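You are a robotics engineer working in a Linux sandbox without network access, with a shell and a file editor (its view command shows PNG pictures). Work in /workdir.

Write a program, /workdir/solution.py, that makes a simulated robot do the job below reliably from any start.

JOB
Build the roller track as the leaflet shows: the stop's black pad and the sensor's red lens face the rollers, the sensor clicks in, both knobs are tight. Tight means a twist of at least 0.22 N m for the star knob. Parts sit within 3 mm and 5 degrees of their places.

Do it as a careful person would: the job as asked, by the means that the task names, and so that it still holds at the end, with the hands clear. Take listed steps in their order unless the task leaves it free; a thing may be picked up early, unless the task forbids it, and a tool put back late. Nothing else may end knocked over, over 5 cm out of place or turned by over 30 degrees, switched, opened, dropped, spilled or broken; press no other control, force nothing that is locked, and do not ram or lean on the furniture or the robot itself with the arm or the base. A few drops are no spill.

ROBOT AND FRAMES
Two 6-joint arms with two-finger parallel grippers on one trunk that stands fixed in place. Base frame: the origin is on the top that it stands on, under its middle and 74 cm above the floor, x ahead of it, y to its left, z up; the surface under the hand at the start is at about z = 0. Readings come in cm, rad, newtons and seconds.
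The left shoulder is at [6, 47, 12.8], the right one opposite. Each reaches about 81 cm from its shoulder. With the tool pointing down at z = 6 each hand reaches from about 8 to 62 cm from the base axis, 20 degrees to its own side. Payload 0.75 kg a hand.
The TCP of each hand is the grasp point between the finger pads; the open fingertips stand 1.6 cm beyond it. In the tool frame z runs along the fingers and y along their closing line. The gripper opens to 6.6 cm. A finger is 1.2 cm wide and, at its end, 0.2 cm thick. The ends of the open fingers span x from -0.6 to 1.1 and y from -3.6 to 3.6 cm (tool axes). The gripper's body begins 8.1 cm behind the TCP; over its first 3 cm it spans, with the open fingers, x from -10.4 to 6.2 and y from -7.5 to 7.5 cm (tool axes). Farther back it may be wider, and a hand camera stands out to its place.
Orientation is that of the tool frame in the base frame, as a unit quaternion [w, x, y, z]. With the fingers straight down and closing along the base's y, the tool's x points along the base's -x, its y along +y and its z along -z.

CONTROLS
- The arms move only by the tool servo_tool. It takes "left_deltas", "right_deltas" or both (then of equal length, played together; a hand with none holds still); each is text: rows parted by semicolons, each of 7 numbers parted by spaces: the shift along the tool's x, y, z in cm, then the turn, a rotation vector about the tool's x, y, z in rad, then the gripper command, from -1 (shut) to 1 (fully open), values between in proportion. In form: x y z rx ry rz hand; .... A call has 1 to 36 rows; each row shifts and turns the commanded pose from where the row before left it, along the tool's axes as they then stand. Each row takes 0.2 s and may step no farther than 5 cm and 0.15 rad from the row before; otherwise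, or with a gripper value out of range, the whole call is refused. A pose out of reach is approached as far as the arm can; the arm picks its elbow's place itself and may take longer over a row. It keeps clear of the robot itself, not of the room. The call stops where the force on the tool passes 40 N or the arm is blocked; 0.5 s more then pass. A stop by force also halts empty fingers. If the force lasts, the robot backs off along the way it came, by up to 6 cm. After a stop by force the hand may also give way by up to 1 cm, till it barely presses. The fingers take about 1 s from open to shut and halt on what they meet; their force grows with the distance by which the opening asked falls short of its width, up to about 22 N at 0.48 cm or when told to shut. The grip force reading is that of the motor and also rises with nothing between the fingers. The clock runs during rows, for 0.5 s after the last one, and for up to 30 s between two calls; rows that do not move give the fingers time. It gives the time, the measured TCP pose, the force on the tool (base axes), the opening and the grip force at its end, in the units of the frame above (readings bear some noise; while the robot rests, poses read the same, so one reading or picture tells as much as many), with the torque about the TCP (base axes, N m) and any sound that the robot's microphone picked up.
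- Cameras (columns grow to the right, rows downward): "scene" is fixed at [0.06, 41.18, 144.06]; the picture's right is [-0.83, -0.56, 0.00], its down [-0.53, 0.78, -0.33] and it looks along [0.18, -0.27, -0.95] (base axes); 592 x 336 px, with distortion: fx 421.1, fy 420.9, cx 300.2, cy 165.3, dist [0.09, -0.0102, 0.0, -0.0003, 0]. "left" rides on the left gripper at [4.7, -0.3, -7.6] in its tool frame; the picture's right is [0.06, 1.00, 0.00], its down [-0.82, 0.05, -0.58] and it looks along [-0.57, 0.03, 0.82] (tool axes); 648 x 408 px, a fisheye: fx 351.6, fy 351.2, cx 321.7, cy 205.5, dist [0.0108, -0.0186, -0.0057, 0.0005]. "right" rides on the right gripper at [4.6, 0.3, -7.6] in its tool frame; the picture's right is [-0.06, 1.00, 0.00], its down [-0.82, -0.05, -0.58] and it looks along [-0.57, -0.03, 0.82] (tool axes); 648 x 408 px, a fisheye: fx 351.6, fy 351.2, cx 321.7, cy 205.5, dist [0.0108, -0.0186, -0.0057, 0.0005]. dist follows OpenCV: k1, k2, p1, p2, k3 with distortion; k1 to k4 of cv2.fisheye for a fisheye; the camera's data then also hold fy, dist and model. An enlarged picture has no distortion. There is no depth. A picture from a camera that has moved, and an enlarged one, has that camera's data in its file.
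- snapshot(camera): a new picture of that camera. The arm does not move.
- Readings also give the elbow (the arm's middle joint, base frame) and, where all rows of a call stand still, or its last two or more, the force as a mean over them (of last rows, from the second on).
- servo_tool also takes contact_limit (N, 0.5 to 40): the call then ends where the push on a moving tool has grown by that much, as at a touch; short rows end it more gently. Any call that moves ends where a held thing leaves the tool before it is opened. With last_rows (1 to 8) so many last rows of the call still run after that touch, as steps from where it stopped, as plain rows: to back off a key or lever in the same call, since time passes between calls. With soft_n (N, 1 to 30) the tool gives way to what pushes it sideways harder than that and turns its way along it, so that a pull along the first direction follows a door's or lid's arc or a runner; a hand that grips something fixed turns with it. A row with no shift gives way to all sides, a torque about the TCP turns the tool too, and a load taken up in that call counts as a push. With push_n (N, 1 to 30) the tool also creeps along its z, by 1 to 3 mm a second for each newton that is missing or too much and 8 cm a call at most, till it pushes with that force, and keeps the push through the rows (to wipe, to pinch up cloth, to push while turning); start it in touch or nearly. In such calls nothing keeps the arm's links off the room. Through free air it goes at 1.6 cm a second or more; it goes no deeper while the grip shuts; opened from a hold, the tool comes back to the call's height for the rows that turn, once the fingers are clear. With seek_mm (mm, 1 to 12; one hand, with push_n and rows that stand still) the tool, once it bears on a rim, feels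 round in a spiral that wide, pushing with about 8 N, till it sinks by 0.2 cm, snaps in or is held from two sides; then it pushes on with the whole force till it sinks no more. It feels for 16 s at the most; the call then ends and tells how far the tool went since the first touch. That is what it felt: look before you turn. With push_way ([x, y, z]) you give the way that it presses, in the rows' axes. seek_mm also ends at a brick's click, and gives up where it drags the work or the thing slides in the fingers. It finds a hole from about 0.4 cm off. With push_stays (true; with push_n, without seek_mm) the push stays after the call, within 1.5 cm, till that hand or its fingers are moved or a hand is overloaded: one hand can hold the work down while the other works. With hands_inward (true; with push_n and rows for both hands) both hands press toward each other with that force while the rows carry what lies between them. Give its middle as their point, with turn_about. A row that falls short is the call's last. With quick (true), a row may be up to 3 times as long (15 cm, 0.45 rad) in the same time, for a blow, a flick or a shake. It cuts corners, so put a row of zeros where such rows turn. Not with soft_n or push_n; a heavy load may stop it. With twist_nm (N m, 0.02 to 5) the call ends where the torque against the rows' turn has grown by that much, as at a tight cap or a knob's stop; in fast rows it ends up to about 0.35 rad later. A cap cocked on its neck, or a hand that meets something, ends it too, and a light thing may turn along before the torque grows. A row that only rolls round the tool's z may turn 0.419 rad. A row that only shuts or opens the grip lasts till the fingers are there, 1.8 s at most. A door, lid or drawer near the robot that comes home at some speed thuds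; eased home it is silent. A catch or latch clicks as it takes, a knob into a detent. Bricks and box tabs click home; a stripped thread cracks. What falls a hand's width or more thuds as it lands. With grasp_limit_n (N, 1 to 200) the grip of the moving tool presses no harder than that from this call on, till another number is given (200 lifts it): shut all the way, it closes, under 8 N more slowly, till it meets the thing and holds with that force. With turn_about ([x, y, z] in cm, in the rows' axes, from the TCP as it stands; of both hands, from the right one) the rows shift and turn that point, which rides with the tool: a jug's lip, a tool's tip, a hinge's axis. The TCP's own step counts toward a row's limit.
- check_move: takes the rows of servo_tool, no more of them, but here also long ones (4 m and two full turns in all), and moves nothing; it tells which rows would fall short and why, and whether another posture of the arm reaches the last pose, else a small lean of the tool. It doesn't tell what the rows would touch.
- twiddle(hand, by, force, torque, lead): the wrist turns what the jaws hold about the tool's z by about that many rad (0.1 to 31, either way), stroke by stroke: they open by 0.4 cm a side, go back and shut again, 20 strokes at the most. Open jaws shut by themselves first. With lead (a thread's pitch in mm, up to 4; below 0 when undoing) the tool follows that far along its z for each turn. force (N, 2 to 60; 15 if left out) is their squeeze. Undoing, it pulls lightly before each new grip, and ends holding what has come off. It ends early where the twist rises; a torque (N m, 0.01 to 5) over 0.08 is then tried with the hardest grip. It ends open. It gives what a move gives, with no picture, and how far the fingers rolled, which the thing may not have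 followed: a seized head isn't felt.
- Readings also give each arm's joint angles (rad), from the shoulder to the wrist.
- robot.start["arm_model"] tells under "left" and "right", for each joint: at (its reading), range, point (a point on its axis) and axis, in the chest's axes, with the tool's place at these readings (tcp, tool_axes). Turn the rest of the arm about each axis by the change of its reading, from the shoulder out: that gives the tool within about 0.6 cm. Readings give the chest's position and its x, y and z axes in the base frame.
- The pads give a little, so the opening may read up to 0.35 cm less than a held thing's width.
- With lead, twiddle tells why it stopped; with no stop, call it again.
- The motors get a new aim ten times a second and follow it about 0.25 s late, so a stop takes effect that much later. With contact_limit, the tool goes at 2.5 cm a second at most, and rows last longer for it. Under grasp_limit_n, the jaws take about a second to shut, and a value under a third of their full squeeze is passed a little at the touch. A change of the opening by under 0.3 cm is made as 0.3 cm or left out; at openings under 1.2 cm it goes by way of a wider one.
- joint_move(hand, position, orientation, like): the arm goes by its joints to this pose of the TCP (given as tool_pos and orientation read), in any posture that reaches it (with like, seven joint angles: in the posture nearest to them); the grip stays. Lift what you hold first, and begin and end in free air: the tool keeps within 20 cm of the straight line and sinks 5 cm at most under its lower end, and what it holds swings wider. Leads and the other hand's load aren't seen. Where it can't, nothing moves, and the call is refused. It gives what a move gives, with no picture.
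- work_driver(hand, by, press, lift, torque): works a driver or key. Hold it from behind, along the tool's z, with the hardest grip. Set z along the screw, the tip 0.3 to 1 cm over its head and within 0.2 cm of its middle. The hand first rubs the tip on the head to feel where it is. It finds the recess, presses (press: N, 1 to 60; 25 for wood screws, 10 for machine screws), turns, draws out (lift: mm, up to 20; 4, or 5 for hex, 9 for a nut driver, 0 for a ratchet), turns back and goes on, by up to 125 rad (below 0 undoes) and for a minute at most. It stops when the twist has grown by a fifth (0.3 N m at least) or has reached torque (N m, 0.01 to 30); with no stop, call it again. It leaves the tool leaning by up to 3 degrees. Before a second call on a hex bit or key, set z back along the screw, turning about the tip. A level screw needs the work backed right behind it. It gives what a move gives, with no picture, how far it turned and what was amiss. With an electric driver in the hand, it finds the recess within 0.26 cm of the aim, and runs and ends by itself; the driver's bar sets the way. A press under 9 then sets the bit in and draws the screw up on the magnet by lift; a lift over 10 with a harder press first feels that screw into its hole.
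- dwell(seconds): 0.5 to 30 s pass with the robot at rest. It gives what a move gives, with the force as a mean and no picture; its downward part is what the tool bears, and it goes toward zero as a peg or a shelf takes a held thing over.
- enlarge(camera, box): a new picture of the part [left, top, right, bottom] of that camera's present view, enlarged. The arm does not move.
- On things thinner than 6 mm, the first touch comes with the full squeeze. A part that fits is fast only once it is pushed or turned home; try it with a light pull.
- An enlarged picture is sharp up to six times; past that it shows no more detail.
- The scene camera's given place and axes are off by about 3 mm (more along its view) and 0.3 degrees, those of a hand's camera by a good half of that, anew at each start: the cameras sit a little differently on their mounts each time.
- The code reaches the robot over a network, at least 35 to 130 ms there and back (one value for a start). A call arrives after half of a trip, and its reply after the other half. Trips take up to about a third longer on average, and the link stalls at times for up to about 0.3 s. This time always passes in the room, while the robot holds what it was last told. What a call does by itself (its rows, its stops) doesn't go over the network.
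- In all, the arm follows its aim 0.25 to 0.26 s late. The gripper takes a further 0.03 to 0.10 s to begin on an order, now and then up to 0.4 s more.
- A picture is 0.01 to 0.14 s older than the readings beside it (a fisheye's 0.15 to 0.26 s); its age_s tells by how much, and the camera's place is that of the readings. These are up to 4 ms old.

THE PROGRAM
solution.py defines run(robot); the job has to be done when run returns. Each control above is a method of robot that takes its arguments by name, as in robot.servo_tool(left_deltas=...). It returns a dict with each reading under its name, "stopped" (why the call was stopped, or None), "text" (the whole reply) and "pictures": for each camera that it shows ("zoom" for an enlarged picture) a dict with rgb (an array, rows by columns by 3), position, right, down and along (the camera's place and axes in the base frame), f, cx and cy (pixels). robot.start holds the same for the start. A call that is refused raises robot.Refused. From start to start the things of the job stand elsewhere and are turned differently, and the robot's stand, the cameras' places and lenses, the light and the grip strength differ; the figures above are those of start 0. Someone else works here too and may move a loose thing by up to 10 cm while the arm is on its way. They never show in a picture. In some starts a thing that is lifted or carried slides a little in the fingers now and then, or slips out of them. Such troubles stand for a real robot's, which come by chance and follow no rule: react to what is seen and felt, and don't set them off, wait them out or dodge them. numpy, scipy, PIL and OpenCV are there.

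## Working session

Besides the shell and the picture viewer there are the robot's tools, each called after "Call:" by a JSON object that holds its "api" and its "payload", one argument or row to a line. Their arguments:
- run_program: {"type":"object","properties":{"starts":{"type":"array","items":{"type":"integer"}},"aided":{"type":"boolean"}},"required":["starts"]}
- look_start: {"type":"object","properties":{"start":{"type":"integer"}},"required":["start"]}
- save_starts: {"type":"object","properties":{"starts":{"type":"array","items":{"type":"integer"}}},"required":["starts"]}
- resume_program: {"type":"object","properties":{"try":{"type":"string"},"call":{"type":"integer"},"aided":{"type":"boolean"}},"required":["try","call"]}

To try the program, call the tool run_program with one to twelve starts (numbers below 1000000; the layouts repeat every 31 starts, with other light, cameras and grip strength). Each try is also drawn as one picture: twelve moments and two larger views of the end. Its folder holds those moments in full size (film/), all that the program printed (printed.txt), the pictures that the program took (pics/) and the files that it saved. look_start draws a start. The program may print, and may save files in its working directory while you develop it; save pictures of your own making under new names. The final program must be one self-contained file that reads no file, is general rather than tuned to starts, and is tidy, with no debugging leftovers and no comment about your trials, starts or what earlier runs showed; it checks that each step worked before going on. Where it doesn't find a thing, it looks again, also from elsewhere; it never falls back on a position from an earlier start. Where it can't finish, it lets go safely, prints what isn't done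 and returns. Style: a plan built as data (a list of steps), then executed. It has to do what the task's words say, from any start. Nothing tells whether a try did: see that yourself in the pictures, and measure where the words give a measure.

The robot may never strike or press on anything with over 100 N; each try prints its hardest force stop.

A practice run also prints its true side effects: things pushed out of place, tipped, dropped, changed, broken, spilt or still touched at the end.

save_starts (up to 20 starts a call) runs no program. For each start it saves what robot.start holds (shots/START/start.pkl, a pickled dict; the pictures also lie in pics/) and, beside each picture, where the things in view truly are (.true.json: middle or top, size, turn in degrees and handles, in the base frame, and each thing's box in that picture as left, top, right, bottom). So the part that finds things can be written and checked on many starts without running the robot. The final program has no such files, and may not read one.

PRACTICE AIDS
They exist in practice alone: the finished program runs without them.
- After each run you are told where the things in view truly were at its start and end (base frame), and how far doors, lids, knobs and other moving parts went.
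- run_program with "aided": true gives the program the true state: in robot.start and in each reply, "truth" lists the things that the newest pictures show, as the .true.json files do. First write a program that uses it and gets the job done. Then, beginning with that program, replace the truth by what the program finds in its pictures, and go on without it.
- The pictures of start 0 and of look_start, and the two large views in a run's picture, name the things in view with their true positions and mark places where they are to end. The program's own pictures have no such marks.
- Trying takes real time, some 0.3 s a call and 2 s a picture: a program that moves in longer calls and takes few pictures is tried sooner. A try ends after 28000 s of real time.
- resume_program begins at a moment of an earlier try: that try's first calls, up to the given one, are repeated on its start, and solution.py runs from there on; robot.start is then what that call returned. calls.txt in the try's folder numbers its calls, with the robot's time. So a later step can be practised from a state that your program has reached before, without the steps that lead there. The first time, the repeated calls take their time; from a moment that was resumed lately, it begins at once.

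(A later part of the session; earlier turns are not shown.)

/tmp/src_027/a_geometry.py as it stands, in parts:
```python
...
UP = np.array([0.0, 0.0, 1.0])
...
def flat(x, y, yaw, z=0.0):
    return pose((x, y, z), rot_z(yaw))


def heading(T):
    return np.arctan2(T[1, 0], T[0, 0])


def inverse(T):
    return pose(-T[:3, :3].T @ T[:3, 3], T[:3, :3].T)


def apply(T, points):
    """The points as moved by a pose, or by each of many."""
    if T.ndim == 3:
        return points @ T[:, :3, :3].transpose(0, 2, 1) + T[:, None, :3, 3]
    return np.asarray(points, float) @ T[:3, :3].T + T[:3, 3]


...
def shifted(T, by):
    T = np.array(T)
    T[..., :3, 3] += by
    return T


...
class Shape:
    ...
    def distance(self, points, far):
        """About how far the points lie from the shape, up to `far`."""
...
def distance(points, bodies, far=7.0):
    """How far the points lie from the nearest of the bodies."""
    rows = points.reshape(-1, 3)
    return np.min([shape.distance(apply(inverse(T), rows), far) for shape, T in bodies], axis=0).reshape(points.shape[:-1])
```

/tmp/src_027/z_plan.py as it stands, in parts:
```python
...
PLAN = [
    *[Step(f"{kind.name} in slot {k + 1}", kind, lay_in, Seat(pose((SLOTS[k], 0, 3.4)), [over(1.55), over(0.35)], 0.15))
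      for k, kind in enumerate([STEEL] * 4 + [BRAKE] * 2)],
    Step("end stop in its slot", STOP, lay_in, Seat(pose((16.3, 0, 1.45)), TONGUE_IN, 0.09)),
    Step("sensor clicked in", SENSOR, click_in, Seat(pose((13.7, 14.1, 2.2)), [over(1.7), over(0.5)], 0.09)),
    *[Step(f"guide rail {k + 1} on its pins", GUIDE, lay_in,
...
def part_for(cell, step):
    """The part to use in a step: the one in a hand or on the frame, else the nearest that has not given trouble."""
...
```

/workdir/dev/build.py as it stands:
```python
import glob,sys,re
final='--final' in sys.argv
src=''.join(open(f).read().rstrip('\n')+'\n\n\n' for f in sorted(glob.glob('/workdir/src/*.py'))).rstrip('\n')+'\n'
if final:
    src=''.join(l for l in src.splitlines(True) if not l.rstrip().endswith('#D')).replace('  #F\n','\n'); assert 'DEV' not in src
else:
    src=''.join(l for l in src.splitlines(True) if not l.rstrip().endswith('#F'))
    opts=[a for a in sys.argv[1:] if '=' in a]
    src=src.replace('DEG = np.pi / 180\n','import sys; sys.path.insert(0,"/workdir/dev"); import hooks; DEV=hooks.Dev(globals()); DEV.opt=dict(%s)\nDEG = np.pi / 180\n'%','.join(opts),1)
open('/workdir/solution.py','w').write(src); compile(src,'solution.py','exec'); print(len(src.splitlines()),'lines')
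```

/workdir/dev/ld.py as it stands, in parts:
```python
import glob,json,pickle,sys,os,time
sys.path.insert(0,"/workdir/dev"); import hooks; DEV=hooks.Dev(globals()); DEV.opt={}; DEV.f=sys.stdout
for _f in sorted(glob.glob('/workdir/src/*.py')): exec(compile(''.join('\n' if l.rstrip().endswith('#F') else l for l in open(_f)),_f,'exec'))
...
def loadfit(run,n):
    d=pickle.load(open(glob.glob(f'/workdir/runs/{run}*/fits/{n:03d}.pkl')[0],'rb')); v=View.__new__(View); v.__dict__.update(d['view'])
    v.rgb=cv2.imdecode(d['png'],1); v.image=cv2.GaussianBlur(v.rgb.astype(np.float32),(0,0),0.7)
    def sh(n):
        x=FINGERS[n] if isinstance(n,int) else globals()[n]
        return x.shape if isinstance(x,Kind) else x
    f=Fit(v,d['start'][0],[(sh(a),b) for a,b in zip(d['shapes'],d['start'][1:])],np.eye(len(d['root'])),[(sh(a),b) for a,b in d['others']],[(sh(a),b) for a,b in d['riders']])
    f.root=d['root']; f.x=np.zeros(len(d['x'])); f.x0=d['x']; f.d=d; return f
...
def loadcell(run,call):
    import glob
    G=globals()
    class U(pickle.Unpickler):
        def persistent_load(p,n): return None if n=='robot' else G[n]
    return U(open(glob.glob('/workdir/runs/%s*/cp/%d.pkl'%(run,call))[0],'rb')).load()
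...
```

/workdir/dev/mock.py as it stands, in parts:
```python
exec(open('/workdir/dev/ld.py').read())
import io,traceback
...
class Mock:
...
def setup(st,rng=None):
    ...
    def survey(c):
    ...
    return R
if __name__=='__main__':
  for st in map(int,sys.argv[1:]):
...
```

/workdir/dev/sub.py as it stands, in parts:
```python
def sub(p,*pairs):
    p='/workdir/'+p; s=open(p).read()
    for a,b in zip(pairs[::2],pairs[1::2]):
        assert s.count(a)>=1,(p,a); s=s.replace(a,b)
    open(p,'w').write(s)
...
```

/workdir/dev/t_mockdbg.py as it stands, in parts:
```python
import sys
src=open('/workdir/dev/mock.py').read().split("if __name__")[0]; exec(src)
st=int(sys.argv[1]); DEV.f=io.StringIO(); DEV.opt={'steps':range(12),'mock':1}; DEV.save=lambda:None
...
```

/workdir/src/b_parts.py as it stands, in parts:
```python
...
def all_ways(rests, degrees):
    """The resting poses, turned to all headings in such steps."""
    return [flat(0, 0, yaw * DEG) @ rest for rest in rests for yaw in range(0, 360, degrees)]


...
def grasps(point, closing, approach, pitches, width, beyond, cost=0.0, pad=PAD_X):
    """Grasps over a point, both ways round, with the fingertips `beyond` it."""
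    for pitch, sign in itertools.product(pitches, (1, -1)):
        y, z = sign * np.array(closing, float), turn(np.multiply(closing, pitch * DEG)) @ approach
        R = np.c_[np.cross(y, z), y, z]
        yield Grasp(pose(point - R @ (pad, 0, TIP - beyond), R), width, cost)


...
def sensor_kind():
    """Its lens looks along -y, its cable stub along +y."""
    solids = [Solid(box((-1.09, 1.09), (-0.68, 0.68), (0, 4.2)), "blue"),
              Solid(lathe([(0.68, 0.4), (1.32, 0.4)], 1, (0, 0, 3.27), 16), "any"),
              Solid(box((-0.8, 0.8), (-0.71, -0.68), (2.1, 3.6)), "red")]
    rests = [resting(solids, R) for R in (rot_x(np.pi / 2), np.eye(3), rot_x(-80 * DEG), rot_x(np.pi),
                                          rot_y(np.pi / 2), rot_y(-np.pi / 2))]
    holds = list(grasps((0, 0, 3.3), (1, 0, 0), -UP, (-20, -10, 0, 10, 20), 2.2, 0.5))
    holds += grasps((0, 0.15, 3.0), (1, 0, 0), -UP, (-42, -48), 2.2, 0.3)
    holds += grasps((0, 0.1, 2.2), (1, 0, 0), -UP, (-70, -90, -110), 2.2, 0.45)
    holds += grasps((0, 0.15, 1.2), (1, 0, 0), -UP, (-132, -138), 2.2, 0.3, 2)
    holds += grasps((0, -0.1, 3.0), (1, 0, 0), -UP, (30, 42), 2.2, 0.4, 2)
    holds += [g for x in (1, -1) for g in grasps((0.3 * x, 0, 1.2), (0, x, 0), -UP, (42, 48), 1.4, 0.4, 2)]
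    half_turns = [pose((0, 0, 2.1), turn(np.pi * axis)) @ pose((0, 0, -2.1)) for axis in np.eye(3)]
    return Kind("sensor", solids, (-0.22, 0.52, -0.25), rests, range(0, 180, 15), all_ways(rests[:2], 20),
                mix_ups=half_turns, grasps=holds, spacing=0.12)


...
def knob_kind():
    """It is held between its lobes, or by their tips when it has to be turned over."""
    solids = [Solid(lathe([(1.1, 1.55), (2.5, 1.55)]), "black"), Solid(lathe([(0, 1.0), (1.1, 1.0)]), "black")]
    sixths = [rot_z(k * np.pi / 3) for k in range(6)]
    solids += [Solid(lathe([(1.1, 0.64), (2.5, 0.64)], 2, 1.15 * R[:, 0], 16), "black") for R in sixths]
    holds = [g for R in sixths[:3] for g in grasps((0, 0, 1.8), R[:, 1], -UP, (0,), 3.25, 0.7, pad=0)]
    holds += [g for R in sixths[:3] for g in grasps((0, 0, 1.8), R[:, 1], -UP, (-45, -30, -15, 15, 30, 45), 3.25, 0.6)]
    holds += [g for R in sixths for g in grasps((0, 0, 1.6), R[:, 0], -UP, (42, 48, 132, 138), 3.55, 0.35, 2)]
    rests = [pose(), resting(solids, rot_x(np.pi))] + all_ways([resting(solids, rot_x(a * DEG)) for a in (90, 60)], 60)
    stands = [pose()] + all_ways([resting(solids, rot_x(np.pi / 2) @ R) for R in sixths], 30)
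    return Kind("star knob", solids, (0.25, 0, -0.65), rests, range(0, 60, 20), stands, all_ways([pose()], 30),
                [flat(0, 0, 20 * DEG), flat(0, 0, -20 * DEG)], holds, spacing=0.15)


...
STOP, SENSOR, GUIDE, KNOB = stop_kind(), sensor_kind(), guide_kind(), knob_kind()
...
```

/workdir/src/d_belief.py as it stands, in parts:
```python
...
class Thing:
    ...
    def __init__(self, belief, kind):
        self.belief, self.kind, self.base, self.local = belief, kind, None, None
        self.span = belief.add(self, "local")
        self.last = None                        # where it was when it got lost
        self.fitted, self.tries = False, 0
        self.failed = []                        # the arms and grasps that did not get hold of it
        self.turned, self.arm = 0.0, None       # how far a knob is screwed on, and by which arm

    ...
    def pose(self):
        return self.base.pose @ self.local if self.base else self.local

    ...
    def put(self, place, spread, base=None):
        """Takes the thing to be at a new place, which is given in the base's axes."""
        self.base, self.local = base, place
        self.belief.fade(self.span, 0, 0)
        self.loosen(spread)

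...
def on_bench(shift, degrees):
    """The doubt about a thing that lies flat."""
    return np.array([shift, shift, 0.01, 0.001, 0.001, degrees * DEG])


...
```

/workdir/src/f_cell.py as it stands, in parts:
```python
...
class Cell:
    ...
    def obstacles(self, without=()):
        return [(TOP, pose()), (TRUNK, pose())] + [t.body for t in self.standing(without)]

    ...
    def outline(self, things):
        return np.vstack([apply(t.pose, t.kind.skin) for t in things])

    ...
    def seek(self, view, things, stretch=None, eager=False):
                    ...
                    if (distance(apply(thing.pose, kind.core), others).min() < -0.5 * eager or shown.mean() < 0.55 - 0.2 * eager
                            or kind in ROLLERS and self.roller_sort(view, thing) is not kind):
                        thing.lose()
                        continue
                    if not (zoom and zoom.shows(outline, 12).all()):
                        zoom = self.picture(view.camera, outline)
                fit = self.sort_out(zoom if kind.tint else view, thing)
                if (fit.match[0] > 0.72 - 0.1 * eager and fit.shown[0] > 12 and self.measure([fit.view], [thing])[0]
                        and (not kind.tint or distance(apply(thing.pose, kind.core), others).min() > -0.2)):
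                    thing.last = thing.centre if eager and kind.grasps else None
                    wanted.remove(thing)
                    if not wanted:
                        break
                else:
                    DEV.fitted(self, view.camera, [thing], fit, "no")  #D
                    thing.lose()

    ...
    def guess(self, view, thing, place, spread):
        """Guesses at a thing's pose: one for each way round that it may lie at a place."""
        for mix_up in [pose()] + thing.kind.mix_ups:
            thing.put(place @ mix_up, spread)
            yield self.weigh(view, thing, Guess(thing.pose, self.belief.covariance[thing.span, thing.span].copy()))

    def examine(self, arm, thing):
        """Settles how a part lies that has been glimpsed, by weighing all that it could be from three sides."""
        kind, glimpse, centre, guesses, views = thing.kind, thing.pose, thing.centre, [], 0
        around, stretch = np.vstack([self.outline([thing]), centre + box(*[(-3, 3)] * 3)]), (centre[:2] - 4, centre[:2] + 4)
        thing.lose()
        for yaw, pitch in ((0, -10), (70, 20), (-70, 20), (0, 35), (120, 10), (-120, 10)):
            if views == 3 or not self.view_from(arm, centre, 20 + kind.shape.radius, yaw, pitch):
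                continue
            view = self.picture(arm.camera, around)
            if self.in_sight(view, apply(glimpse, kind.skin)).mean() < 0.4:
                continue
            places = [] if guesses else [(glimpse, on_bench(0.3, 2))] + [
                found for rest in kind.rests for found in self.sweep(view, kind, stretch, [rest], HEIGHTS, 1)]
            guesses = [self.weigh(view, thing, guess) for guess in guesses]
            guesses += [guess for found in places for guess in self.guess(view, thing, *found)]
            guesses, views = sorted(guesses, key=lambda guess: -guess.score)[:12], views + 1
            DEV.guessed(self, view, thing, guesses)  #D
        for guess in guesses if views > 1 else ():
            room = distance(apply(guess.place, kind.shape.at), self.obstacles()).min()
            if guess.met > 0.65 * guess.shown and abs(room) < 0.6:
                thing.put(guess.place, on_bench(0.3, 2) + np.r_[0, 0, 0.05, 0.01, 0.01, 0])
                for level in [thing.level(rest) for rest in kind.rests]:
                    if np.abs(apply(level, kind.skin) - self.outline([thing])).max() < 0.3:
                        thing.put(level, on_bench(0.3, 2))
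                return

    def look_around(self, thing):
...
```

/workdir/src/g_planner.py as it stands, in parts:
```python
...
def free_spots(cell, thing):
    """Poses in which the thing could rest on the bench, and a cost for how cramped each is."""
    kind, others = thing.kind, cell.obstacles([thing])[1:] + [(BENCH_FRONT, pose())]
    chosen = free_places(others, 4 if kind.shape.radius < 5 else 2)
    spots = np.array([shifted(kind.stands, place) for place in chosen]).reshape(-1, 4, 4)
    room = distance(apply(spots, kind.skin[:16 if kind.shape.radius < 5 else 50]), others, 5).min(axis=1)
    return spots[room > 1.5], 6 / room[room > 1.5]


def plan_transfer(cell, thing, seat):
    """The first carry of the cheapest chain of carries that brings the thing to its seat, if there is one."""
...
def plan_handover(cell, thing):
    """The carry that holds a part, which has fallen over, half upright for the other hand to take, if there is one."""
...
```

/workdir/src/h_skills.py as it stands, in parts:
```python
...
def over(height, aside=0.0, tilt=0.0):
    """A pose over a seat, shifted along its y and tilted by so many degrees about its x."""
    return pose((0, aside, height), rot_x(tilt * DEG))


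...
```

```bash
cd /workdir && cat > /tmp/e.py <<'E'
import sys; sys.path.insert(0,'/workdir/dev')
from sub import sub
sub('src/b_parts.py',
'''    holds += grasps((0, 0.15, 1.2), (1, 0, 0), -UP, (-132, -138), 2.2, 0.3, 2)
    holds += grasps((0, -0.1, 3.0), (1, 0, 0), -UP, (30, 42), 2.2, 0.4, 2)
    holds += [g for x in (1, -1) for g in grasps((0.3 * x, 0, 1.2), (0, x, 0), -UP, (42, 48), 1.4, 0.4, 2)]
''','''    # The rest serve a sensor that has fallen over.
    holds += grasps((0, 0.15, 1.2), (1, 0, 0), -UP, (-135, -170, 170), 2.2, 0.3, 2)
    holds += grasps((0, -0.1, 3.0), (1, 0, 0), -UP, (30, 42, 60, 80, 100), 2.2, 0.4, 2)
    holds += [g for x in (1, -1) for g in grasps((0.3 * x, 0, 1.2), (0, x, 0), -UP, (45, 75, 105), 1.4, 0.4, 2)]
''',
'''    holds += [g for R in sixths for g in grasps((0, 0, 1.6), R[:, 0], -UP, (42, 48, 132, 138), 3.55, 0.35, 2)]
''','''    holds += [g for R in sixths for g in grasps((0, 0, 1.6), R[:, 0], -UP, (42, 48, 90, 135, 170), 3.55, 0.35, 2)]
''')
sub('src/d_belief.py',
'''        self.last = None                        # where it was when it got lost
''','''        self.last = None                        # where it was when it got lost
        self.fallen = []                        # the way it came to rest after that
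''')
sub('src/f_cell.py',
'''                        and (not kind.tint or distance(apply(thing.pose, kind.core), others).min() > -0.2)):
''','''                        and (eager or not kind.tint or distance(apply(thing.pose, kind.core), others).min() > -0.2)):
''',
'''                for level in [thing.level(rest) for rest in kind.rests]:
                    if np.abs(apply(level, kind.skin) - self.outline([thing])).max() < 0.3:
                        thing.put(level, on_bench(0.3, 2))
                return
''','''                thing.fallen = [max(kind.rests, key=lambda rest: rest[2, :3] @ guess.place[2, :3])]
                level = thing.level(thing.fallen[0])
                if np.abs(apply(level, kind.skin) - self.outline([thing])).max() < 0.45:
                    thing.put(level, on_bench(0.3, 2))
                return
''')
sub('src/g_planner.py',
'''    spots = np.array([shifted(kind.stands, place) for place in chosen]).reshape(-1, 4, 4)
''','''    spots = np.array([shifted(kind.stands + all_ways(thing.fallen, 30), place) for place in chosen]).reshape(-1, 4, 4)
''')
E
python3 /tmp/e.py; cat dev/sub.py; cat > /tmp/t1.py <<'E'
exec(open('/workdir/dev/ld.py').read())
c=loadcell('028_start35',229)
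for t in c.things: t.fallen=[]
s=[t for t in c.things if t.kind is SENSOR][0]
f=loadfit('028_start35',77); P=f.start[1]
s.put(P,on_bench(.3,2)); s.fallen=[SENSOR.rests[2]]; s.put(s.level(s.fallen[0]),on_bench(.3,2))
t=time.time(); print(plan_transfer(c,s,PLAN[7].seat),time.time()-t)
E
python3 /tmp/t1.py
```

```text
def sub(p,*pairs):
    p='/workdir/'+p; s=open(p).read()
    for a,b in zip(pairs[::2],pairs[1::2]):
        assert s.count(a)>=1,(p,a); s=s.replace(a,b)
    open(p,'w').write(s)
def cut(p,a,b,new):
    p='/workdir/'+p; s=open(p).read(); i=s.index(a); j=s.index(b,i) if b else len(s); open(p,'w').write(s[:i]+new+s[j:])
0|0 plan sensor [('right', 79, '3', [13.0, -31.0]), ('right', 79, '12', [41.0, -21.0]), ('right', 52, '0', [41.0, -21.0]), ('right', 52, '0', [20.0, -22.0])]
<__main__.Transfer object at 0x7f025efdd160> 1.813155174255371
```

```bash
cd /workdir && cat > dev/fallen.py <<'E'
exec(open('/workdir/dev/mock.py').read().split("if __name__")[0])
rng=np.random.default_rng(int(sys.argv[1])); DEV.f=io.StringIO(); DEV.opt={'mock':1}
res=collections.defaultdict(list); t0=time.time()
while time.time()-t0<float(sys.argv[2]):
    st=rng.integers(16); R=setup(st); c=Cell(R); c.survey(); n=rng.choice([6,7,7,8,9,10,11])
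    for step in PLAN[:n]:
        p=part_for(c,step); p.put(step.seat.pose,np.zeros(6),c.frame); p.fitted=True
    step=PLAN[n]; p=part_for(c,step); a,b=p.centre,(c.frame.pose@step.seat.pose)[:3,3]
    for _ in range(200):
        k=rng.integers(len(p.kind.rests)); xy=(a+rng.uniform()*(b-a))[:2]+rng.normal(0,3,2)
        T=flat(*xy,rng.uniform(0,6.3) if p.kind.shape.radius<5 else heading(p.pose)+rng.normal(0,.5))@p.kind.rests[k]
        loc=apply(inverse(c.frame.pose),np.r_[xy,0])
        if distance(apply(T,p.kind.shape.at),c.obstacles([p])[1:]).min()>0 and not (abs(loc[1])<11 and -14<loc[0]<17): break
    else: continue
    p.put(T,np.zeros(6)); p.fallen=[p.kind.rests[k]]; t=time.time()
    ok=bool(plan_transfer(c,p,step.seat) or plan_handover(c,p)); res[p.kind.name].append(ok)
    if not ok: sys.stdout.write('%d %s rest %d at %s room %.1f  %.0fs\n'%(st,p.kind.name,k,xy,distance(apply(T,p.kind.shape.at),c.obstacles([p])[1:]).min(),time.time()-t))
sys.stdout.write(str({k:(sum(v),len(v)) for k,v in res.items()})+'\n')
E
export OMP_NUM_THREADS=1 OPENBLAS_NUM_THREADS=1; python3 dev/fallen.py 1 400 > /tmp/f1 2>&1 & python3 dev/fallen.py 2 400 > /tmp/f2 2>&1; wait; cat /tmp/f1 /tmp/f2
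```

```text
0 guide rail rest 1 at [13.42  4.53] room 0.3  2s
8 star knob rest 7 at [18.68 14.74] room 0.6  19s
5 star knob rest 3 at [45.03 -5.94] room 0.2  18s
15 sensor rest 2 at [ 37.37 -19.93] room 0.4  11s
8 guide rail rest 1 at [49.66  0.21] room 0.1  1s
2 sensor rest 3 at [ 41.64 -12.9 ] room 0.2  10s
5 guide rail rest 1 at [45.35  0.93] room 0.6  2s
{'guide rail': (32, 35), 'sensor': (29, 31), 'star knob': (35, 37), 'end stop': (11, 11)}
0 star knob rest 5 at [39.87 19.26] room 0.3  19s
2 sensor rest 4 at [ 42.04 -12.99] room 0.4  5s
10 star knob rest 4 at [17.82 42.21] room 0.0  17s
9 sensor rest 3 at [46.22 -1.41] room 0.8  4s
3 star knob rest 6 at [46.06  3.9 ] room 0.0  2s
{'sensor': (42, 44), 'guide rail': (39, 39), 'star knob': (36, 39), 'end stop': (6, 6)}
```

```bash
cd /workdir && python3 dev/build.py && cp -r src /tmp/src_029
```

```text
2196 lines
```

Call:
{"api": "run_program", "payload": {
  "starts": [41,42,43,45,36,39,62,64,66,32,34,38],
  "aided": true
}}

```text
start 41: the program ran to its end; ended at 1068 s after 664 calls; force stops 0; side effects: none; picture: runs/029_start41/film.png
truly, at the start (base frame, cm): track frame middle [34.5, 3.9, 3.2], turned -94.0 degrees; steel roller middle [30.0, 37.1, 2.2], turned -93.0 degrees; steel roller middle [27.0, -19.7, 2.2], turned -96.0 degrees; steel roller middle [29.3, 26.0, 2.2], turned -93.0 degrees; steel roller middle [25.8, -30.8, 2.2], turned -96.0 degrees; brake roller middle [29.6, 31.6, 2.2], turned -93.0 degrees; brake roller middle [26.4, -25.3, 2.2], turned -96.0 degrees; end stop middle [46.5, -39.7, 2.5], turned 169.0 degrees; guide rail middle [55.4, 27.4, 0.8], turned 90.0 degrees; guide rail middle [55.3, -7.1, 0.8], turned -88.0 degrees; star knob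 middle [52.3, 45.5, 1.3], turned -76.0 degrees; star knob middle [26.2, 53.5, 1.3], turned -8.0 degrees; photo sensor middle [49.3, -19.8, 1.0], turned -137.0 degrees; roller cradle middle [26.4, -25.3, 1.3], turned -96.0 degrees; roller cradle middle [29.6, 31.5, 1.3], turned -93.0 degrees; leaflet middle [69.3, 3.4, 13.3], turned -91.0 degrees
truly, at the end (base frame, cm): track frame middle [34.4, 3.9, 3.2], turned -94.0 degrees; steel roller middle [33.7, 13.1, 3.4], turned -94.0 degrees; steel roller middle [33.4, 8.6, 3.4], turned 86.0 degrees; steel roller middle [33.9, 17.7, 3.4], turned -94.0 degrees; steel roller middle [33.0, 4.0, 3.4], turned -94.0 degrees; brake roller middle [32.4, -5.2, 3.4], turned 86.0 degrees; brake roller middle [32.7, -0.7, 3.4], turned -94.0 degrees; end stop middle [32.1, -9.8, 3.9], turned -94.0 degrees; guide rail middle [21.8, 7.1, 4.9], turned 86.0 degrees; guide rail middle [44.6, 5.5, 4.9], turned -94.0 degrees; star knob middle [44.5, 5.5, 6.9], turned -167.0 degrees; star knob middle [21.8, 7.0, 6.9], turned -124.0 degrees; photo sensor middle [46.6, -8.4, 4.3], turned -94.0 degrees; roller cradle middle [29.6, 31.5, 1.3], turned -93.0 degrees; roller cradle middle [26.4, -25.3, 1.3], turned -96.0 degrees
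The roller track is built.

start 42: the program ran to its end; ended at 1177 s after 717 calls; force stops 0; side effects: none; picture: runs/029_start42/film.png
truly, at the start (base frame, cm): track frame middle [28.1, -6.9, 3.2], turned -83.0 degrees; steel roller middle [29.5, 27.2, 2.2], turned -90.0 degrees; steel roller middle [32.7, -34.2, 2.2], turned -89.0 degrees; steel roller middle [29.5, 16.0, 2.2], turned -90.0 degrees; steel roller middle [32.9, -45.4, 2.2], turned -89.0 degrees; brake roller middle [29.5, 21.6, 2.2], turned -90.0 degrees; brake roller middle [32.8, -39.8, 2.2], turned -89.0 degrees; end stop middle [38.9, -59.5, 2.5], turned 105.0 degrees; guide rail middle [48.9, 34.4, 0.8], turned -80.0 degrees; guide rail middle [49.9, -19.5, 0.8], turned -100.0 degrees; star knob middle [27.2, 38.6, 1.3], turned -33.0 degrees; star knob middle [31.4, 46.8, 1.3], turned 0.0 degrees; photo sensor middle [51.7, -39.3, 1.0], turned 30.0 degrees; roller cradle middle [32.8, -39.8, 1.3], turned -89.0 degrees; roller cradle middle [29.5, 21.5, 1.3], turned -90.0 degrees; leaflet middle [63.9, -7.0, 13.3], turned -90.0 degrees
truly, at the end (base frame, cm): track frame middle [28.1, -6.9, 3.2], turned -83.0 degrees; steel roller middle [25.7, 2.0, 3.4], turned -83.0 degrees; steel roller middle [26.2, -2.5, 3.4], turned 97.0 degrees; steel roller middle [25.1, 6.6, 3.4], turned -83.0 degrees; steel roller middle [26.7, -7.1, 3.4], turned -84.0 degrees; brake roller middle [27.8, -16.2, 3.4], turned 97.0 degrees; brake roller middle [27.1, -11.7, 3.4], turned 97.0 degrees; end stop middle [28.4, -20.8, 3.9], turned -83.0 degrees; guide rail middle [15.1, -6.1, 4.9], turned 97.0 degrees; guide rail middle [37.7, -3.6, 4.9], turned -83.0 degrees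; star knob middle [37.8, -3.5, 6.9], turned -173.0 degrees; star knob middle [15.1, -6.1, 6.9], turned -53.0 degrees; photo sensor middle [42.3, -16.8, 4.3], turned -83.0 degrees; roller cradle middle [32.8, -39.8, 1.3], turned -89.0 degrees; roller cradle middle [29.5, 21.5, 1.3], turned -90.0 degrees
The roller track is built.

start 43: the program ran to its end; ended at 1223 s after 708 calls; force stops 0; side effects: none; picture: runs/029_start43/film.png
truly, at the start (base frame, cm): track frame middle [26.1, -8.4, 3.2], turned -5.0 degrees; steel roller middle [27.9, 26.9, 2.2], turned -86.0 degrees; steel roller middle [32.4, -29.7, 2.2], turned -82.0 degrees; steel roller middle [28.7, 15.8, 2.2], turned -86.0 degrees; steel roller middle [34.0, -40.8, 2.2], turned -82.0 degrees; brake roller middle [28.3, 21.4, 2.2], turned -86.0 degrees; brake roller middle [33.2, -35.3, 2.2], turned -82.0 degrees; end stop middle [30.0, -51.0, 2.5], turned -74.0 degrees; guide rail middle [51.2, 11.7, 0.8], turned -73.0 degrees; guide rail middle [55.7, -19.2, 0.8], turned -88.0 degrees; star knob middle [25.0, 40.6, 1.3], turned 118.0 degrees; star knob middle [43.8, 34.4, 1.3], turned 25.0 degrees; photo sensor middle [53.7, -43.6, 1.0], turned 22.0 degrees; roller cradle middle [28.3, 21.3, 1.3], turned -86.0 degrees; roller cradle middle [33.2, -35.3, 1.3], turned -82.0 degrees
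truly, at the end (base frame, cm): track frame middle [26.1, -8.3, 3.2], turned -5.0 degrees; steel roller middle [26.0, -9.8, 3.4], turned 175.0 degrees; steel roller middle [16.9, -9.0, 3.4], turned -5.0 degrees; steel roller middle [12.3, -8.5, 3.4], turned 175.0 degrees; steel roller middle [21.5, -9.3, 3.4], turned -5.0 degrees; brake roller middle [35.2, -10.6, 3.4], turned -5.0 degrees; brake roller middle [30.7, -10.1, 3.4], turned -5.0 degrees; end stop middle [39.8, -11.0, 3.9], turned -5.0 degrees; guide rail middle [24.8, 1.8, 4.9], turned 175.0 degrees; guide rail middle [22.7, -20.9, 4.9], turned -5.0 degrees; star knob middle [22.8, -20.9, 6.9], turned 114.0 degrees; star knob middle [24.7, 1.8, 6.9], turned -7.0 degrees; photo sensor middle [38.7, 3.6, 4.3], turned -5.0 degrees; roller cradle middle [33.3, -35.4, 1.3], turned -82.0 degrees; roller cradle middle [28.3, 21.7, 1.3], turned -86.0 degrees
The roller track is built.

start 45: the program ran to its end; ended at 1234 s after 714 calls; force stops 0; side effects: none; picture: runs/029_start45/film.png
truly, at the start (base frame, cm): track frame middle [28.1, 2.0, 3.2], turned -16.0 degrees; steel roller middle [28.6, 36.3, 2.2], turned -86.0 degrees; steel roller middle [36.9, -20.4, 2.2], turned -90.0 degrees; steel roller middle [29.3, 25.1, 2.2], turned -86.0 degrees; steel roller middle [36.9, -31.6, 2.2], turned -90.0 degrees; brake roller middle [28.9, 30.7, 2.2], turned -86.0 degrees; brake roller middle [36.9, -26.0, 2.2], turned -90.0 degrees; end stop middle [28.3, -43.5, 2.5], turned 58.0 degrees; guide rail middle [52.1, 29.9, 0.8], turned -99.0 degrees; guide rail middle [52.8, -8.7, 0.8], turned -85.0 degrees; star knob middle [25.4, 53.6, 1.3], turned 46.0 degrees; star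 knob middle [38.5, 47.8, 1.3], turned 125.0 degrees; photo sensor middle [60.5, -21.9, 1.0], turned -167.0 degrees; roller cradle middle [29.0, 30.6, 1.3], turned -86.0 degrees; roller cradle middle [36.9, -26.1, 1.3], turned -90.0 degrees; leaflet middle [67.0, 5.1, 13.3], turned -91.0 degrees
truly, at the end (base frame, cm): track frame middle [28.1, 2.1, 3.2], turned -16.0 degrees; steel roller middle [23.4, 2.0, 3.4], turned 164.0 degrees; steel roller middle [18.9, 3.3, 3.4], turned -16.0 degrees; steel roller middle [14.5, 4.4, 3.4], turned 164.0 degrees; steel roller middle [27.8, 0.7, 3.4], turned -16.0 degrees; brake roller middle [36.6, -1.9, 3.4], turned 164.0 degrees; brake roller middle [32.2, -0.5, 3.4], turned -16.0 degrees; end stop middle [41.1, -3.0, 3.9], turned -16.0 degrees; guide rail middle [28.7, 12.3, 4.9], turned -16.0 degrees; guide rail middle [22.4, -9.6, 4.9], turned -16.0 degrees; star knob middle [22.5, -9.7, 6.9], turned -47.0 degrees; star knob middle [28.6, 12.3, 6.9], turned 13.0 degrees; photo sensor middle [42.6, 11.4, 4.3], turned -15.0 degrees; roller cradle middle [28.9, 30.7, 1.3], turned -86.0 degrees; roller cradle middle [36.9, -26.1, 1.3], turned -90.0 degrees
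brake roller in slot 5: the brake roller has slipped out
The roller track is built.

start 36: the program ran to its end; ended at 1327 s after 781 calls; force stops 0; side effects: none; picture: runs/029_start36/film.png
truly, at the start (base frame, cm): track frame middle [32.1, -6.9, 3.2], turned -94.0 degrees; steel roller middle [35.9, 27.9, 2.2], turned -88.0 degrees; steel roller middle [33.4, -29.2, 2.2], turned -87.0 degrees; steel roller middle [36.4, 16.7, 2.2], turned -88.0 degrees; steel roller middle [34.1, -40.4, 2.2], turned -87.0 degrees; brake roller middle [36.1, 22.3, 2.2], turned -88.0 degrees; brake roller middle [33.7, -34.8, 2.2], turned -87.0 degrees; end stop middle [29.1, -57.7, 2.5], turned 78.0 degrees; guide rail middle [54.4, 11.1, 0.8], turned -91.0 degrees; guide rail middle [50.8, -25.8, 0.8], turned -89.0 degrees; star knob middle [36.4, 36.2, 1.3], turned -118.0 degrees; star knob middle [17.7, 33.9, 1.3], turned -91.0 degrees; photo sensor middle [64.3, -34.5, 1.0], turned 50.0 degrees; roller cradle middle [33.7, -34.9, 1.3], turned -87.0 degrees; roller cradle middle [36.1, 22.2, 1.3], turned -88.0 degrees; leaflet middle [67.9, 3.6, 13.3], turned -93.0 degrees
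truly, at the end (base frame, cm): track frame middle [32.0, -6.9, 3.2], turned -94.0 degrees; steel roller middle [31.3, 2.4, 3.4], turned -94.0 degrees; steel roller middle [31.0, -2.2, 3.4], turned -94.0 degrees; steel roller middle [31.6, 7.0, 3.4], turned 86.0 degrees; steel roller middle [30.6, -6.8, 3.4], turned -94.0 degrees; brake roller middle [30.0, -16.0, 3.4], turned 86.0 degrees; brake roller middle [30.3, -11.4, 3.4], turned 86.0 degrees; end stop middle [29.5, -20.6, 3.9], turned -94.0 degrees; guide rail middle [42.1, -5.4, 4.9], turned -94.0 degrees; guide rail middle [19.3, -3.7, 4.9], turned -94.0 degrees; star knob middle [42.1, -5.3, 6.9], turned -93.0 degrees; star knob middle [19.4, -3.7, 6.9], turned 159.0 degrees; photo sensor middle [44.1, -19.2, 4.3], turned -94.0 degrees; roller cradle middle [33.7, -34.9, 1.3], turned -87.0 degrees; roller cradle middle [36.1, 22.4, 1.3], turned -87.0 degrees
The roller track is built.

start 39: the program ran to its end; ended at 1231 s after 732 calls; force stops 0; side effects: none; picture: runs/029_start39/film.png
truly, at the start (base frame, cm): track frame middle [35.6, 3.7, 3.2], turned -88.0 degrees; steel roller middle [31.6, 37.4, 2.2], turned -87.0 degrees; steel roller middle [24.5, -22.5, 2.2], turned -91.0 degrees; steel roller middle [32.1, 26.2, 2.2], turned -87.0 degrees; steel roller middle [24.4, -33.7, 2.2], turned -91.0 degrees; brake roller middle [31.9, 31.8, 2.2], turned -87.0 degrees; brake roller middle [24.5, -28.1, 2.2], turned -91.0 degrees; end stop middle [41.6, -48.2, 2.5], turned -68.0 degrees; guide rail middle [53.4, 23.8, 0.8], turned -93.0 degrees; guide rail middle [54.0, -6.5, 0.8], turned -95.0 degrees; star knob middle [21.5, 45.5, 1.3], turned -108.0 degrees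; star knob middle [43.5, 50.5, 1.3], turned -91.0 degrees; photo sensor middle [61.4, -27.5, 1.0], turned -147.0 degrees; roller cradle middle [24.5, -28.2, 1.3], turned -91.0 degrees; roller cradle middle [31.9, 31.7, 1.3], turned -87.0 degrees; leaflet middle [68.4, 6.1, 13.3], turned -91.0 degrees
truly, at the end (base frame, cm): track frame middle [35.6, 3.7, 3.2], turned -88.0 degrees; steel roller middle [33.9, 12.8, 3.4], turned -88.0 degrees; steel roller middle [34.0, 8.2, 3.4], turned 92.0 degrees; steel roller middle [33.7, 17.4, 3.4], turned -88.0 degrees; steel roller middle [34.2, 3.7, 3.4], turned 92.0 degrees; brake roller middle [34.5, -5.5, 3.4], turned 92.0 degrees; brake roller middle [34.4, -0.9, 3.4], turned 92.0 degrees; end stop middle [34.7, -10.2, 3.9], turned -88.0 degrees; guide rail middle [22.7, 5.5, 4.9], turned 92.0 degrees; guide rail middle [45.5, 6.3, 4.9], turned -88.0 degrees; star knob middle [22.7, 5.6, 6.9], turned -179.0 degrees; star knob middle [45.5, 6.3, 6.9], turned 151.0 degrees; photo sensor middle [48.9, -7.3, 4.3], turned -88.0 degrees; roller cradle middle [31.9, 31.7, 1.3], turned -87.0 degrees; roller cradle middle [24.5, -28.2, 1.3], turned -91.0 degrees
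The roller track is built.

start 62: the program ran to its end; ended at 1071 s after 657 calls; force stops 0; side effects: none; picture: runs/029_start62/film.png
truly, at the start (base frame, cm): track frame middle [28.9, 3.7, 3.2], turned -82.0 degrees; steel roller middle [34.7, 38.3, 2.2], turned -90.0 degrees; steel roller middle [27.3, -21.6, 2.2], turned -93.0 degrees; steel roller middle [34.8, 27.1, 2.2], turned -90.0 degrees; steel roller middle [26.7, -32.8, 2.2], turned -93.0 degrees; brake roller middle [34.7, 32.7, 2.2], turned -90.0 degrees; brake roller middle [27.0, -27.2, 2.2], turned -93.0 degrees; end stop middle [35.2, -46.6, 2.5], turned -100.0 degrees; guide rail middle [51.5, 26.4, 0.8], turned 87.0 degrees; guide rail middle [56.5, -8.9, 0.8], turned -91.0 degrees; star knob middle [34.2, 46.4, 1.3], turned -68.0 degrees; star knob middle [30.8, 53.0, 1.3], turned -79.0 degrees; photo sensor middle [65.7, -26.2, 1.0], turned -32.0 degrees; roller cradle middle [27.0, -27.3, 1.3], turned -93.0 degrees; roller cradle middle [34.7, 32.6, 1.3], turned -90.0 degrees; leaflet middle [69.5, 3.7, 13.3], turned -90.0 degrees
truly, at the end (base frame, cm): track frame middle [28.9, 3.7, 3.2], turned -82.0 degrees; steel roller middle [26.2, 12.5, 3.4], turned -82.0 degrees; steel roller middle [26.8, 8.0, 3.4], turned -82.0 degrees; steel roller middle [25.6, 17.1, 3.4], turned -82.0 degrees; steel roller middle [27.5, 3.5, 3.4], turned 98.0 degrees; brake roller middle [28.7, -5.6, 3.4], turned 98.0 degrees; brake roller middle [28.1, -1.1, 3.4], turned 98.0 degrees; end stop middle [29.5, -10.2, 3.9], turned -82.0 degrees; guide rail middle [38.4, 7.3, 4.9], turned 98.0 degrees; guide rail middle [15.9, 4.2, 4.9], turned -82.0 degrees; star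 knob middle [38.5, 7.3, 6.9], turned 157.0 degrees; star knob middle [15.9, 4.1, 6.9], turned -114.0 degrees; photo sensor middle [43.4, -5.8, 4.3], turned -82.0 degrees; roller cradle middle [34.7, 32.6, 1.3], turned -90.0 degrees; roller cradle middle [27.0, -27.3, 1.3], turned -93.0 degrees
The roller track is built.

start 64: the program ran to its end; ended at 1094 s after 667 calls; force stops 0; side effects: none; picture: runs/029_start64/film.png
truly, at the start (base frame, cm): track frame middle [29.1, 2.5, 3.2], turned -89.0 degrees; steel roller middle [32.1, 35.8, 2.2], turned -85.0 degrees; steel roller middle [28.3, -23.0, 2.2], turned -96.0 degrees; steel roller middle [33.1, 24.6, 2.2], turned -85.0 degrees; steel roller middle [27.3, -34.1, 2.2], turned -96.0 degrees; brake roller middle [32.6, 30.2, 2.2], turned -85.0 degrees; brake roller middle [27.8, -28.5, 2.2], turned -96.0 degrees; end stop middle [38.6, -41.2, 2.5], turned 92.0 degrees; guide rail middle [50.8, 29.0, 0.8], turned -84.0 degrees; guide rail middle [48.7, -12.4, 0.8], turned -98.0 degrees; star knob middle [34.7, 47.3, 1.3], turned 57.0 degrees; star knob middle [60.6, 30.1, 1.3], turned -120.0 degrees; photo sensor middle [47.8, -35.2, 1.0], turned 100.0 degrees; roller cradle middle [27.8, -28.6, 1.3], turned -96.0 degrees; roller cradle middle [32.6, 30.1, 1.3], turned -85.0 degrees; leaflet middle [67.7, 1.2, 13.3], turned -89.0 degrees
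truly, at the end (base frame, cm): track frame middle [29.1, 2.5, 3.2], turned -89.0 degrees; steel roller middle [27.5, 11.7, 3.4], turned -89.0 degrees; steel roller middle [27.7, 7.1, 3.4], turned -89.0 degrees; steel roller middle [27.4, 16.3, 3.4], turned -89.0 degrees; steel roller middle [27.7, 2.4, 3.4], turned 91.0 degrees; brake roller middle [27.7, -6.7, 3.4], turned 91.0 degrees; brake roller middle [27.7, -2.1, 3.4], turned -89.0 degrees; end stop middle [28.0, -11.4, 3.9], turned -89.0 degrees; guide rail middle [16.2, 4.6, 4.9], turned -89.0 degrees; guide rail middle [39.0, 5.0, 4.9], turned -89.0 degrees; star knob middle [16.2, 4.6, 6.9], turned -120.0 degrees; star knob middle [39.0, 5.0, 6.9], turned -149.0 degrees; photo sensor middle [42.3, -8.7, 4.3], turned -89.0 degrees; roller cradle middle [32.6, 30.2, 1.3], turned -85.0 degrees; roller cradle middle [27.8, -28.6, 1.3], turned -96.0 degrees
The roller track is built.

start 66: the program ran to its end; ended at 1222 s after 684 calls; force stops 0; side effects: none; picture: runs/029_start66/film.png
truly, at the start (base frame, cm): track frame middle [27.4, -6.7, 3.2], turned -162.0 degrees; steel roller middle [23.0, 27.3, 2.2], turned -90.0 degrees; steel roller middle [35.2, -31.7, 2.2], turned -83.0 degrees; steel roller middle [22.9, 16.1, 2.2], turned -90.0 degrees; steel roller middle [36.5, -42.9, 2.2], turned -83.0 degrees; brake roller middle [22.9, 21.7, 2.2], turned -90.0 degrees; brake roller middle [35.8, -37.3, 2.2], turned -83.0 degrees; end stop middle [30.6, -55.2, 2.5], turned 78.0 degrees; guide rail middle [54.0, 15.2, 0.8], turned -86.0 degrees; guide rail middle [53.3, -24.8, 0.8], turned -85.0 degrees; star knob middle [48.6, 42.8, 1.3], turned 67.0 degrees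; star knob middle [38.5, 41.8, 1.3], turned 121.0 degrees; photo sensor middle [64.5, -35.4, 1.0], turned -84.0 degrees; roller cradle middle [35.8, -37.4, 1.3], turned -83.0 degrees; roller cradle middle [22.9, 21.6, 1.3], turned -90.0 degrees; leaflet middle [68.6, -6.4, 13.3], turned -93.0 degrees
truly, at the end (base frame, cm): track frame middle [27.4, -6.7, 3.2], turned -162.0 degrees; steel roller middle [31.3, -4.0, 3.4], turned 18.0 degrees; steel roller middle [35.6, -2.5, 3.4], turned 18.0 degrees; steel roller middle [40.1, -1.2, 3.4], turned 18.0 degrees; steel roller middle [26.9, -5.3, 3.4], turned 18.0 degrees; brake roller middle [22.5, -6.7, 3.4], turned -162.0 degrees; brake roller middle [18.2, -8.1, 3.4], turned 18.0 degrees; end stop middle [13.7, -9.5, 3.9], turned -162.0 degrees; guide rail middle [25.6, 6.2, 4.9], turned 18.0 degrees; guide rail middle [32.6, -15.5, 4.9], turned 18.0 degrees; star knob middle [25.6, 6.2, 6.9], turned 74.0 degrees; star knob middle [32.6, -15.5, 6.9], turned -43.0 degrees; photo sensor middle [20.5, -22.6, 4.3], turned -162.0 degrees; roller cradle middle [35.8, -37.3, 1.3], turned -83.0 degrees; roller cradle middle [22.9, 21.7, 1.3], turned -90.0 degrees
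sensor clicked in: the sensor is not where it was
The roller track is built.

start 32: the program ran to its end; ended at 1178 s after 704 calls; force stops 0; side effects: none; picture: runs/029_start32/film.png
truly, at the start (base frame, cm): track frame middle [27.0, 3.8, 3.2], turned -3.0 degrees; steel roller middle [34.8, 34.6, 2.2], turned -89.0 degrees; steel roller middle [36.0, -18.1, 2.2], turned -89.0 degrees; steel roller middle [35.1, 23.4, 2.2], turned -89.0 degrees; steel roller middle [36.1, -29.3, 2.2], turned -89.0 degrees; brake roller middle [35.0, 29.0, 2.2], turned -89.0 degrees; brake roller middle [36.0, -23.7, 2.2], turned -89.0 degrees; end stop middle [40.6, -46.9, 2.5], turned -171.0 degrees; guide rail middle [54.6, 44.0, 0.8], turned -7.0 degrees; guide rail middle [51.9, -15.6, 0.8], turned 93.0 degrees; star knob middle [53.7, 33.6, 1.3], turned -86.0 degrees; star knob middle [53.2, 25.2, 1.3], turned 102.0 degrees; photo sensor middle [61.9, -34.9, 1.0], turned 66.0 degrees; roller cradle middle [36.0, -23.7, 1.3], turned -89.0 degrees; roller cradle middle [35.0, 28.9, 1.3], turned -89.0 degrees; leaflet middle [68.7, 5.3, 13.3], turned -92.0 degrees
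truly, at the end (base frame, cm): track frame middle [27.0, 3.8, 3.2], turned -3.0 degrees; steel roller middle [22.4, 2.5, 3.4], turned 177.0 degrees; steel roller middle [17.8, 2.8, 3.4], turned -3.0 degrees; steel roller middle [13.1, 3.1, 3.4], turned 177.0 degrees; steel roller middle [26.9, 2.4, 3.4], turned -3.0 degrees; brake roller middle [36.1, 1.8, 3.4], turned 177.0 degrees; brake roller middle [31.5, 2.1, 3.4], turned -3.0 degrees; end stop middle [40.8, 1.7, 3.9], turned -3.0 degrees; guide rail middle [24.1, -8.9, 4.9], turned 177.0 degrees; guide rail middle [25.3, 13.9, 4.9], turned -3.0 degrees; star knob middle [24.0, -8.9, 6.9], turned -156.0 degrees; star knob middle [25.3, 13.8, 6.9], turned 147.0 degrees; photo sensor middle [39.1, 16.1, 4.3], turned -3.0 degrees; roller cradle middle [34.9, 29.0, 1.3], turned -89.0 degrees; roller cradle middle [36.0, -23.8, 1.3], turned -89.0 degrees
The roller track is built.

start 34: the program ran to its end; ended at 1206 s after 736 calls; force stops 0; side effects: none; picture: runs/029_start34/film.png
truly, at the start (base frame, cm): track frame middle [33.4, 2.1, 3.2], turned -91.0 degrees; steel roller middle [36.9, 36.5, 2.2], turned -96.0 degrees; steel roller middle [31.7, -19.2, 2.2], turned -88.0 degrees; steel roller middle [35.8, 25.3, 2.2], turned -96.0 degrees; steel roller middle [32.1, -30.4, 2.2], turned -88.0 degrees; brake roller middle [36.4, 30.9, 2.2], turned -96.0 degrees; brake roller middle [31.9, -24.8, 2.2], turned -88.0 degrees; end stop middle [34.6, -47.3, 2.5], turned -83.0 degrees; guide rail middle [54.3, 26.2, 0.8], turned -85.0 degrees; guide rail middle [54.5, -7.2, 0.8], turned -95.0 degrees; star knob middle [37.5, 51.8, 1.3], turned -20.0 degrees; star knob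 middle [62.7, 37.5, 1.3], turned 93.0 degrees; photo sensor middle [56.3, -29.4, 1.0], turned 133.0 degrees; roller cradle middle [31.9, -24.9, 1.3], turned -88.0 degrees; roller cradle middle [36.3, 30.9, 1.3], turned -96.0 degrees; leaflet middle [68.7, -2.6, 13.3], turned -92.0 degrees
truly, at the end (base frame, cm): track frame middle [33.3, 2.2, 3.2], turned -91.0 degrees; steel roller middle [32.1, 11.4, 3.4], turned -91.0 degrees; steel roller middle [32.0, 6.8, 3.4], turned 89.0 degrees; steel roller middle [32.1, 16.0, 3.4], turned -91.0 degrees; steel roller middle [31.8, 2.2, 3.4], turned 89.0 degrees; brake roller middle [31.6, -7.0, 3.4], turned 89.0 degrees; brake roller middle [31.7, -2.4, 3.4], turned -91.0 degrees; end stop middle [31.6, -11.6, 3.9], turned -91.0 degrees; guide rail middle [20.5, 4.7, 4.9], turned -91.0 degrees; guide rail middle [43.3, 4.3, 4.9], turned -91.0 degrees; star knob middle [20.5, 4.8, 6.9], turned -133.0 degrees; star knob middle [43.3, 4.2, 6.9], turned 26.0 degrees; photo sensor middle [46.0, -9.6, 4.3], turned -92.0 degrees; roller cradle middle [36.3, 30.9, 1.3], turned -96.0 degrees; roller cradle middle [31.9, -24.9, 1.3], turned -88.0 degrees
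brake roller in slot 6: the brake roller has slipped out
The roller track is built.

start 38: the program ran to its end; ended at 1275 s after 736 calls; force stops 0; side effects: none; picture: runs/029_start38/film.png
truly, at the start (base frame, cm): track frame middle [31.2, -8.2, 3.2], turned -89.0 degrees; steel roller middle [38.3, 30.3, 2.2], turned -92.0 degrees; steel roller middle [34.5, -29.8, 2.2], turned -90.0 degrees; steel roller middle [38.0, 19.1, 2.2], turned -92.0 degrees; steel roller middle [34.5, -41.0, 2.2], turned -90.0 degrees; brake roller middle [38.1, 24.7, 2.2], turned -92.0 degrees; brake roller middle [34.5, -35.4, 2.2], turned -90.0 degrees; end stop middle [38.2, -56.8, 2.5], turned -67.0 degrees; guide rail middle [53.8, 11.3, 0.8], turned -89.0 degrees; guide rail middle [53.3, -22.7, 0.8], turned 99.0 degrees; star knob middle [34.7, 38.1, 1.3], turned -103.0 degrees; star knob middle [41.6, 43.0, 1.3], turned -134.0 degrees; photo sensor middle [60.7, -38.0, 1.0], turned -3.0 degrees; roller cradle middle [34.5, -35.5, 1.3], turned -90.0 degrees; roller cradle middle [38.1, 24.7, 1.3], turned -92.0 degrees
truly, at the end (base frame, cm): track frame middle [31.2, -8.3, 3.2], turned -89.0 degrees; steel roller middle [29.6, 0.8, 3.4], turned 91.0 degrees; steel roller middle [29.7, -3.7, 3.4], turned 91.0 degrees; steel roller middle [29.5, 5.4, 3.4], turned 91.0 degrees; steel roller middle [29.8, -8.3, 3.4], turned -89.0 degrees; brake roller middle [30.1, -17.5, 3.4], turned 91.0 degrees; brake roller middle [30.0, -12.9, 3.4], turned 92.0 degrees; end stop middle [30.2, -22.2, 3.9], turned -89.0 degrees; guide rail middle [18.3, -6.3, 4.9], turned -89.0 degrees; guide rail middle [41.2, -5.7, 4.9], turned -89.0 degrees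; star knob middle [41.1, -5.7, 6.9], turned -60.0 degrees; star knob middle [18.4, -6.3, 6.9], turned 46.0 degrees; photo sensor middle [44.5, -19.4, 4.3], turned -88.0 degrees; roller cradle middle [34.5, -35.5, 1.3], turned -90.0 degrees; roller cradle middle [38.1, 24.8, 1.3], turned -92.0 degrees
The roller track is built.
```

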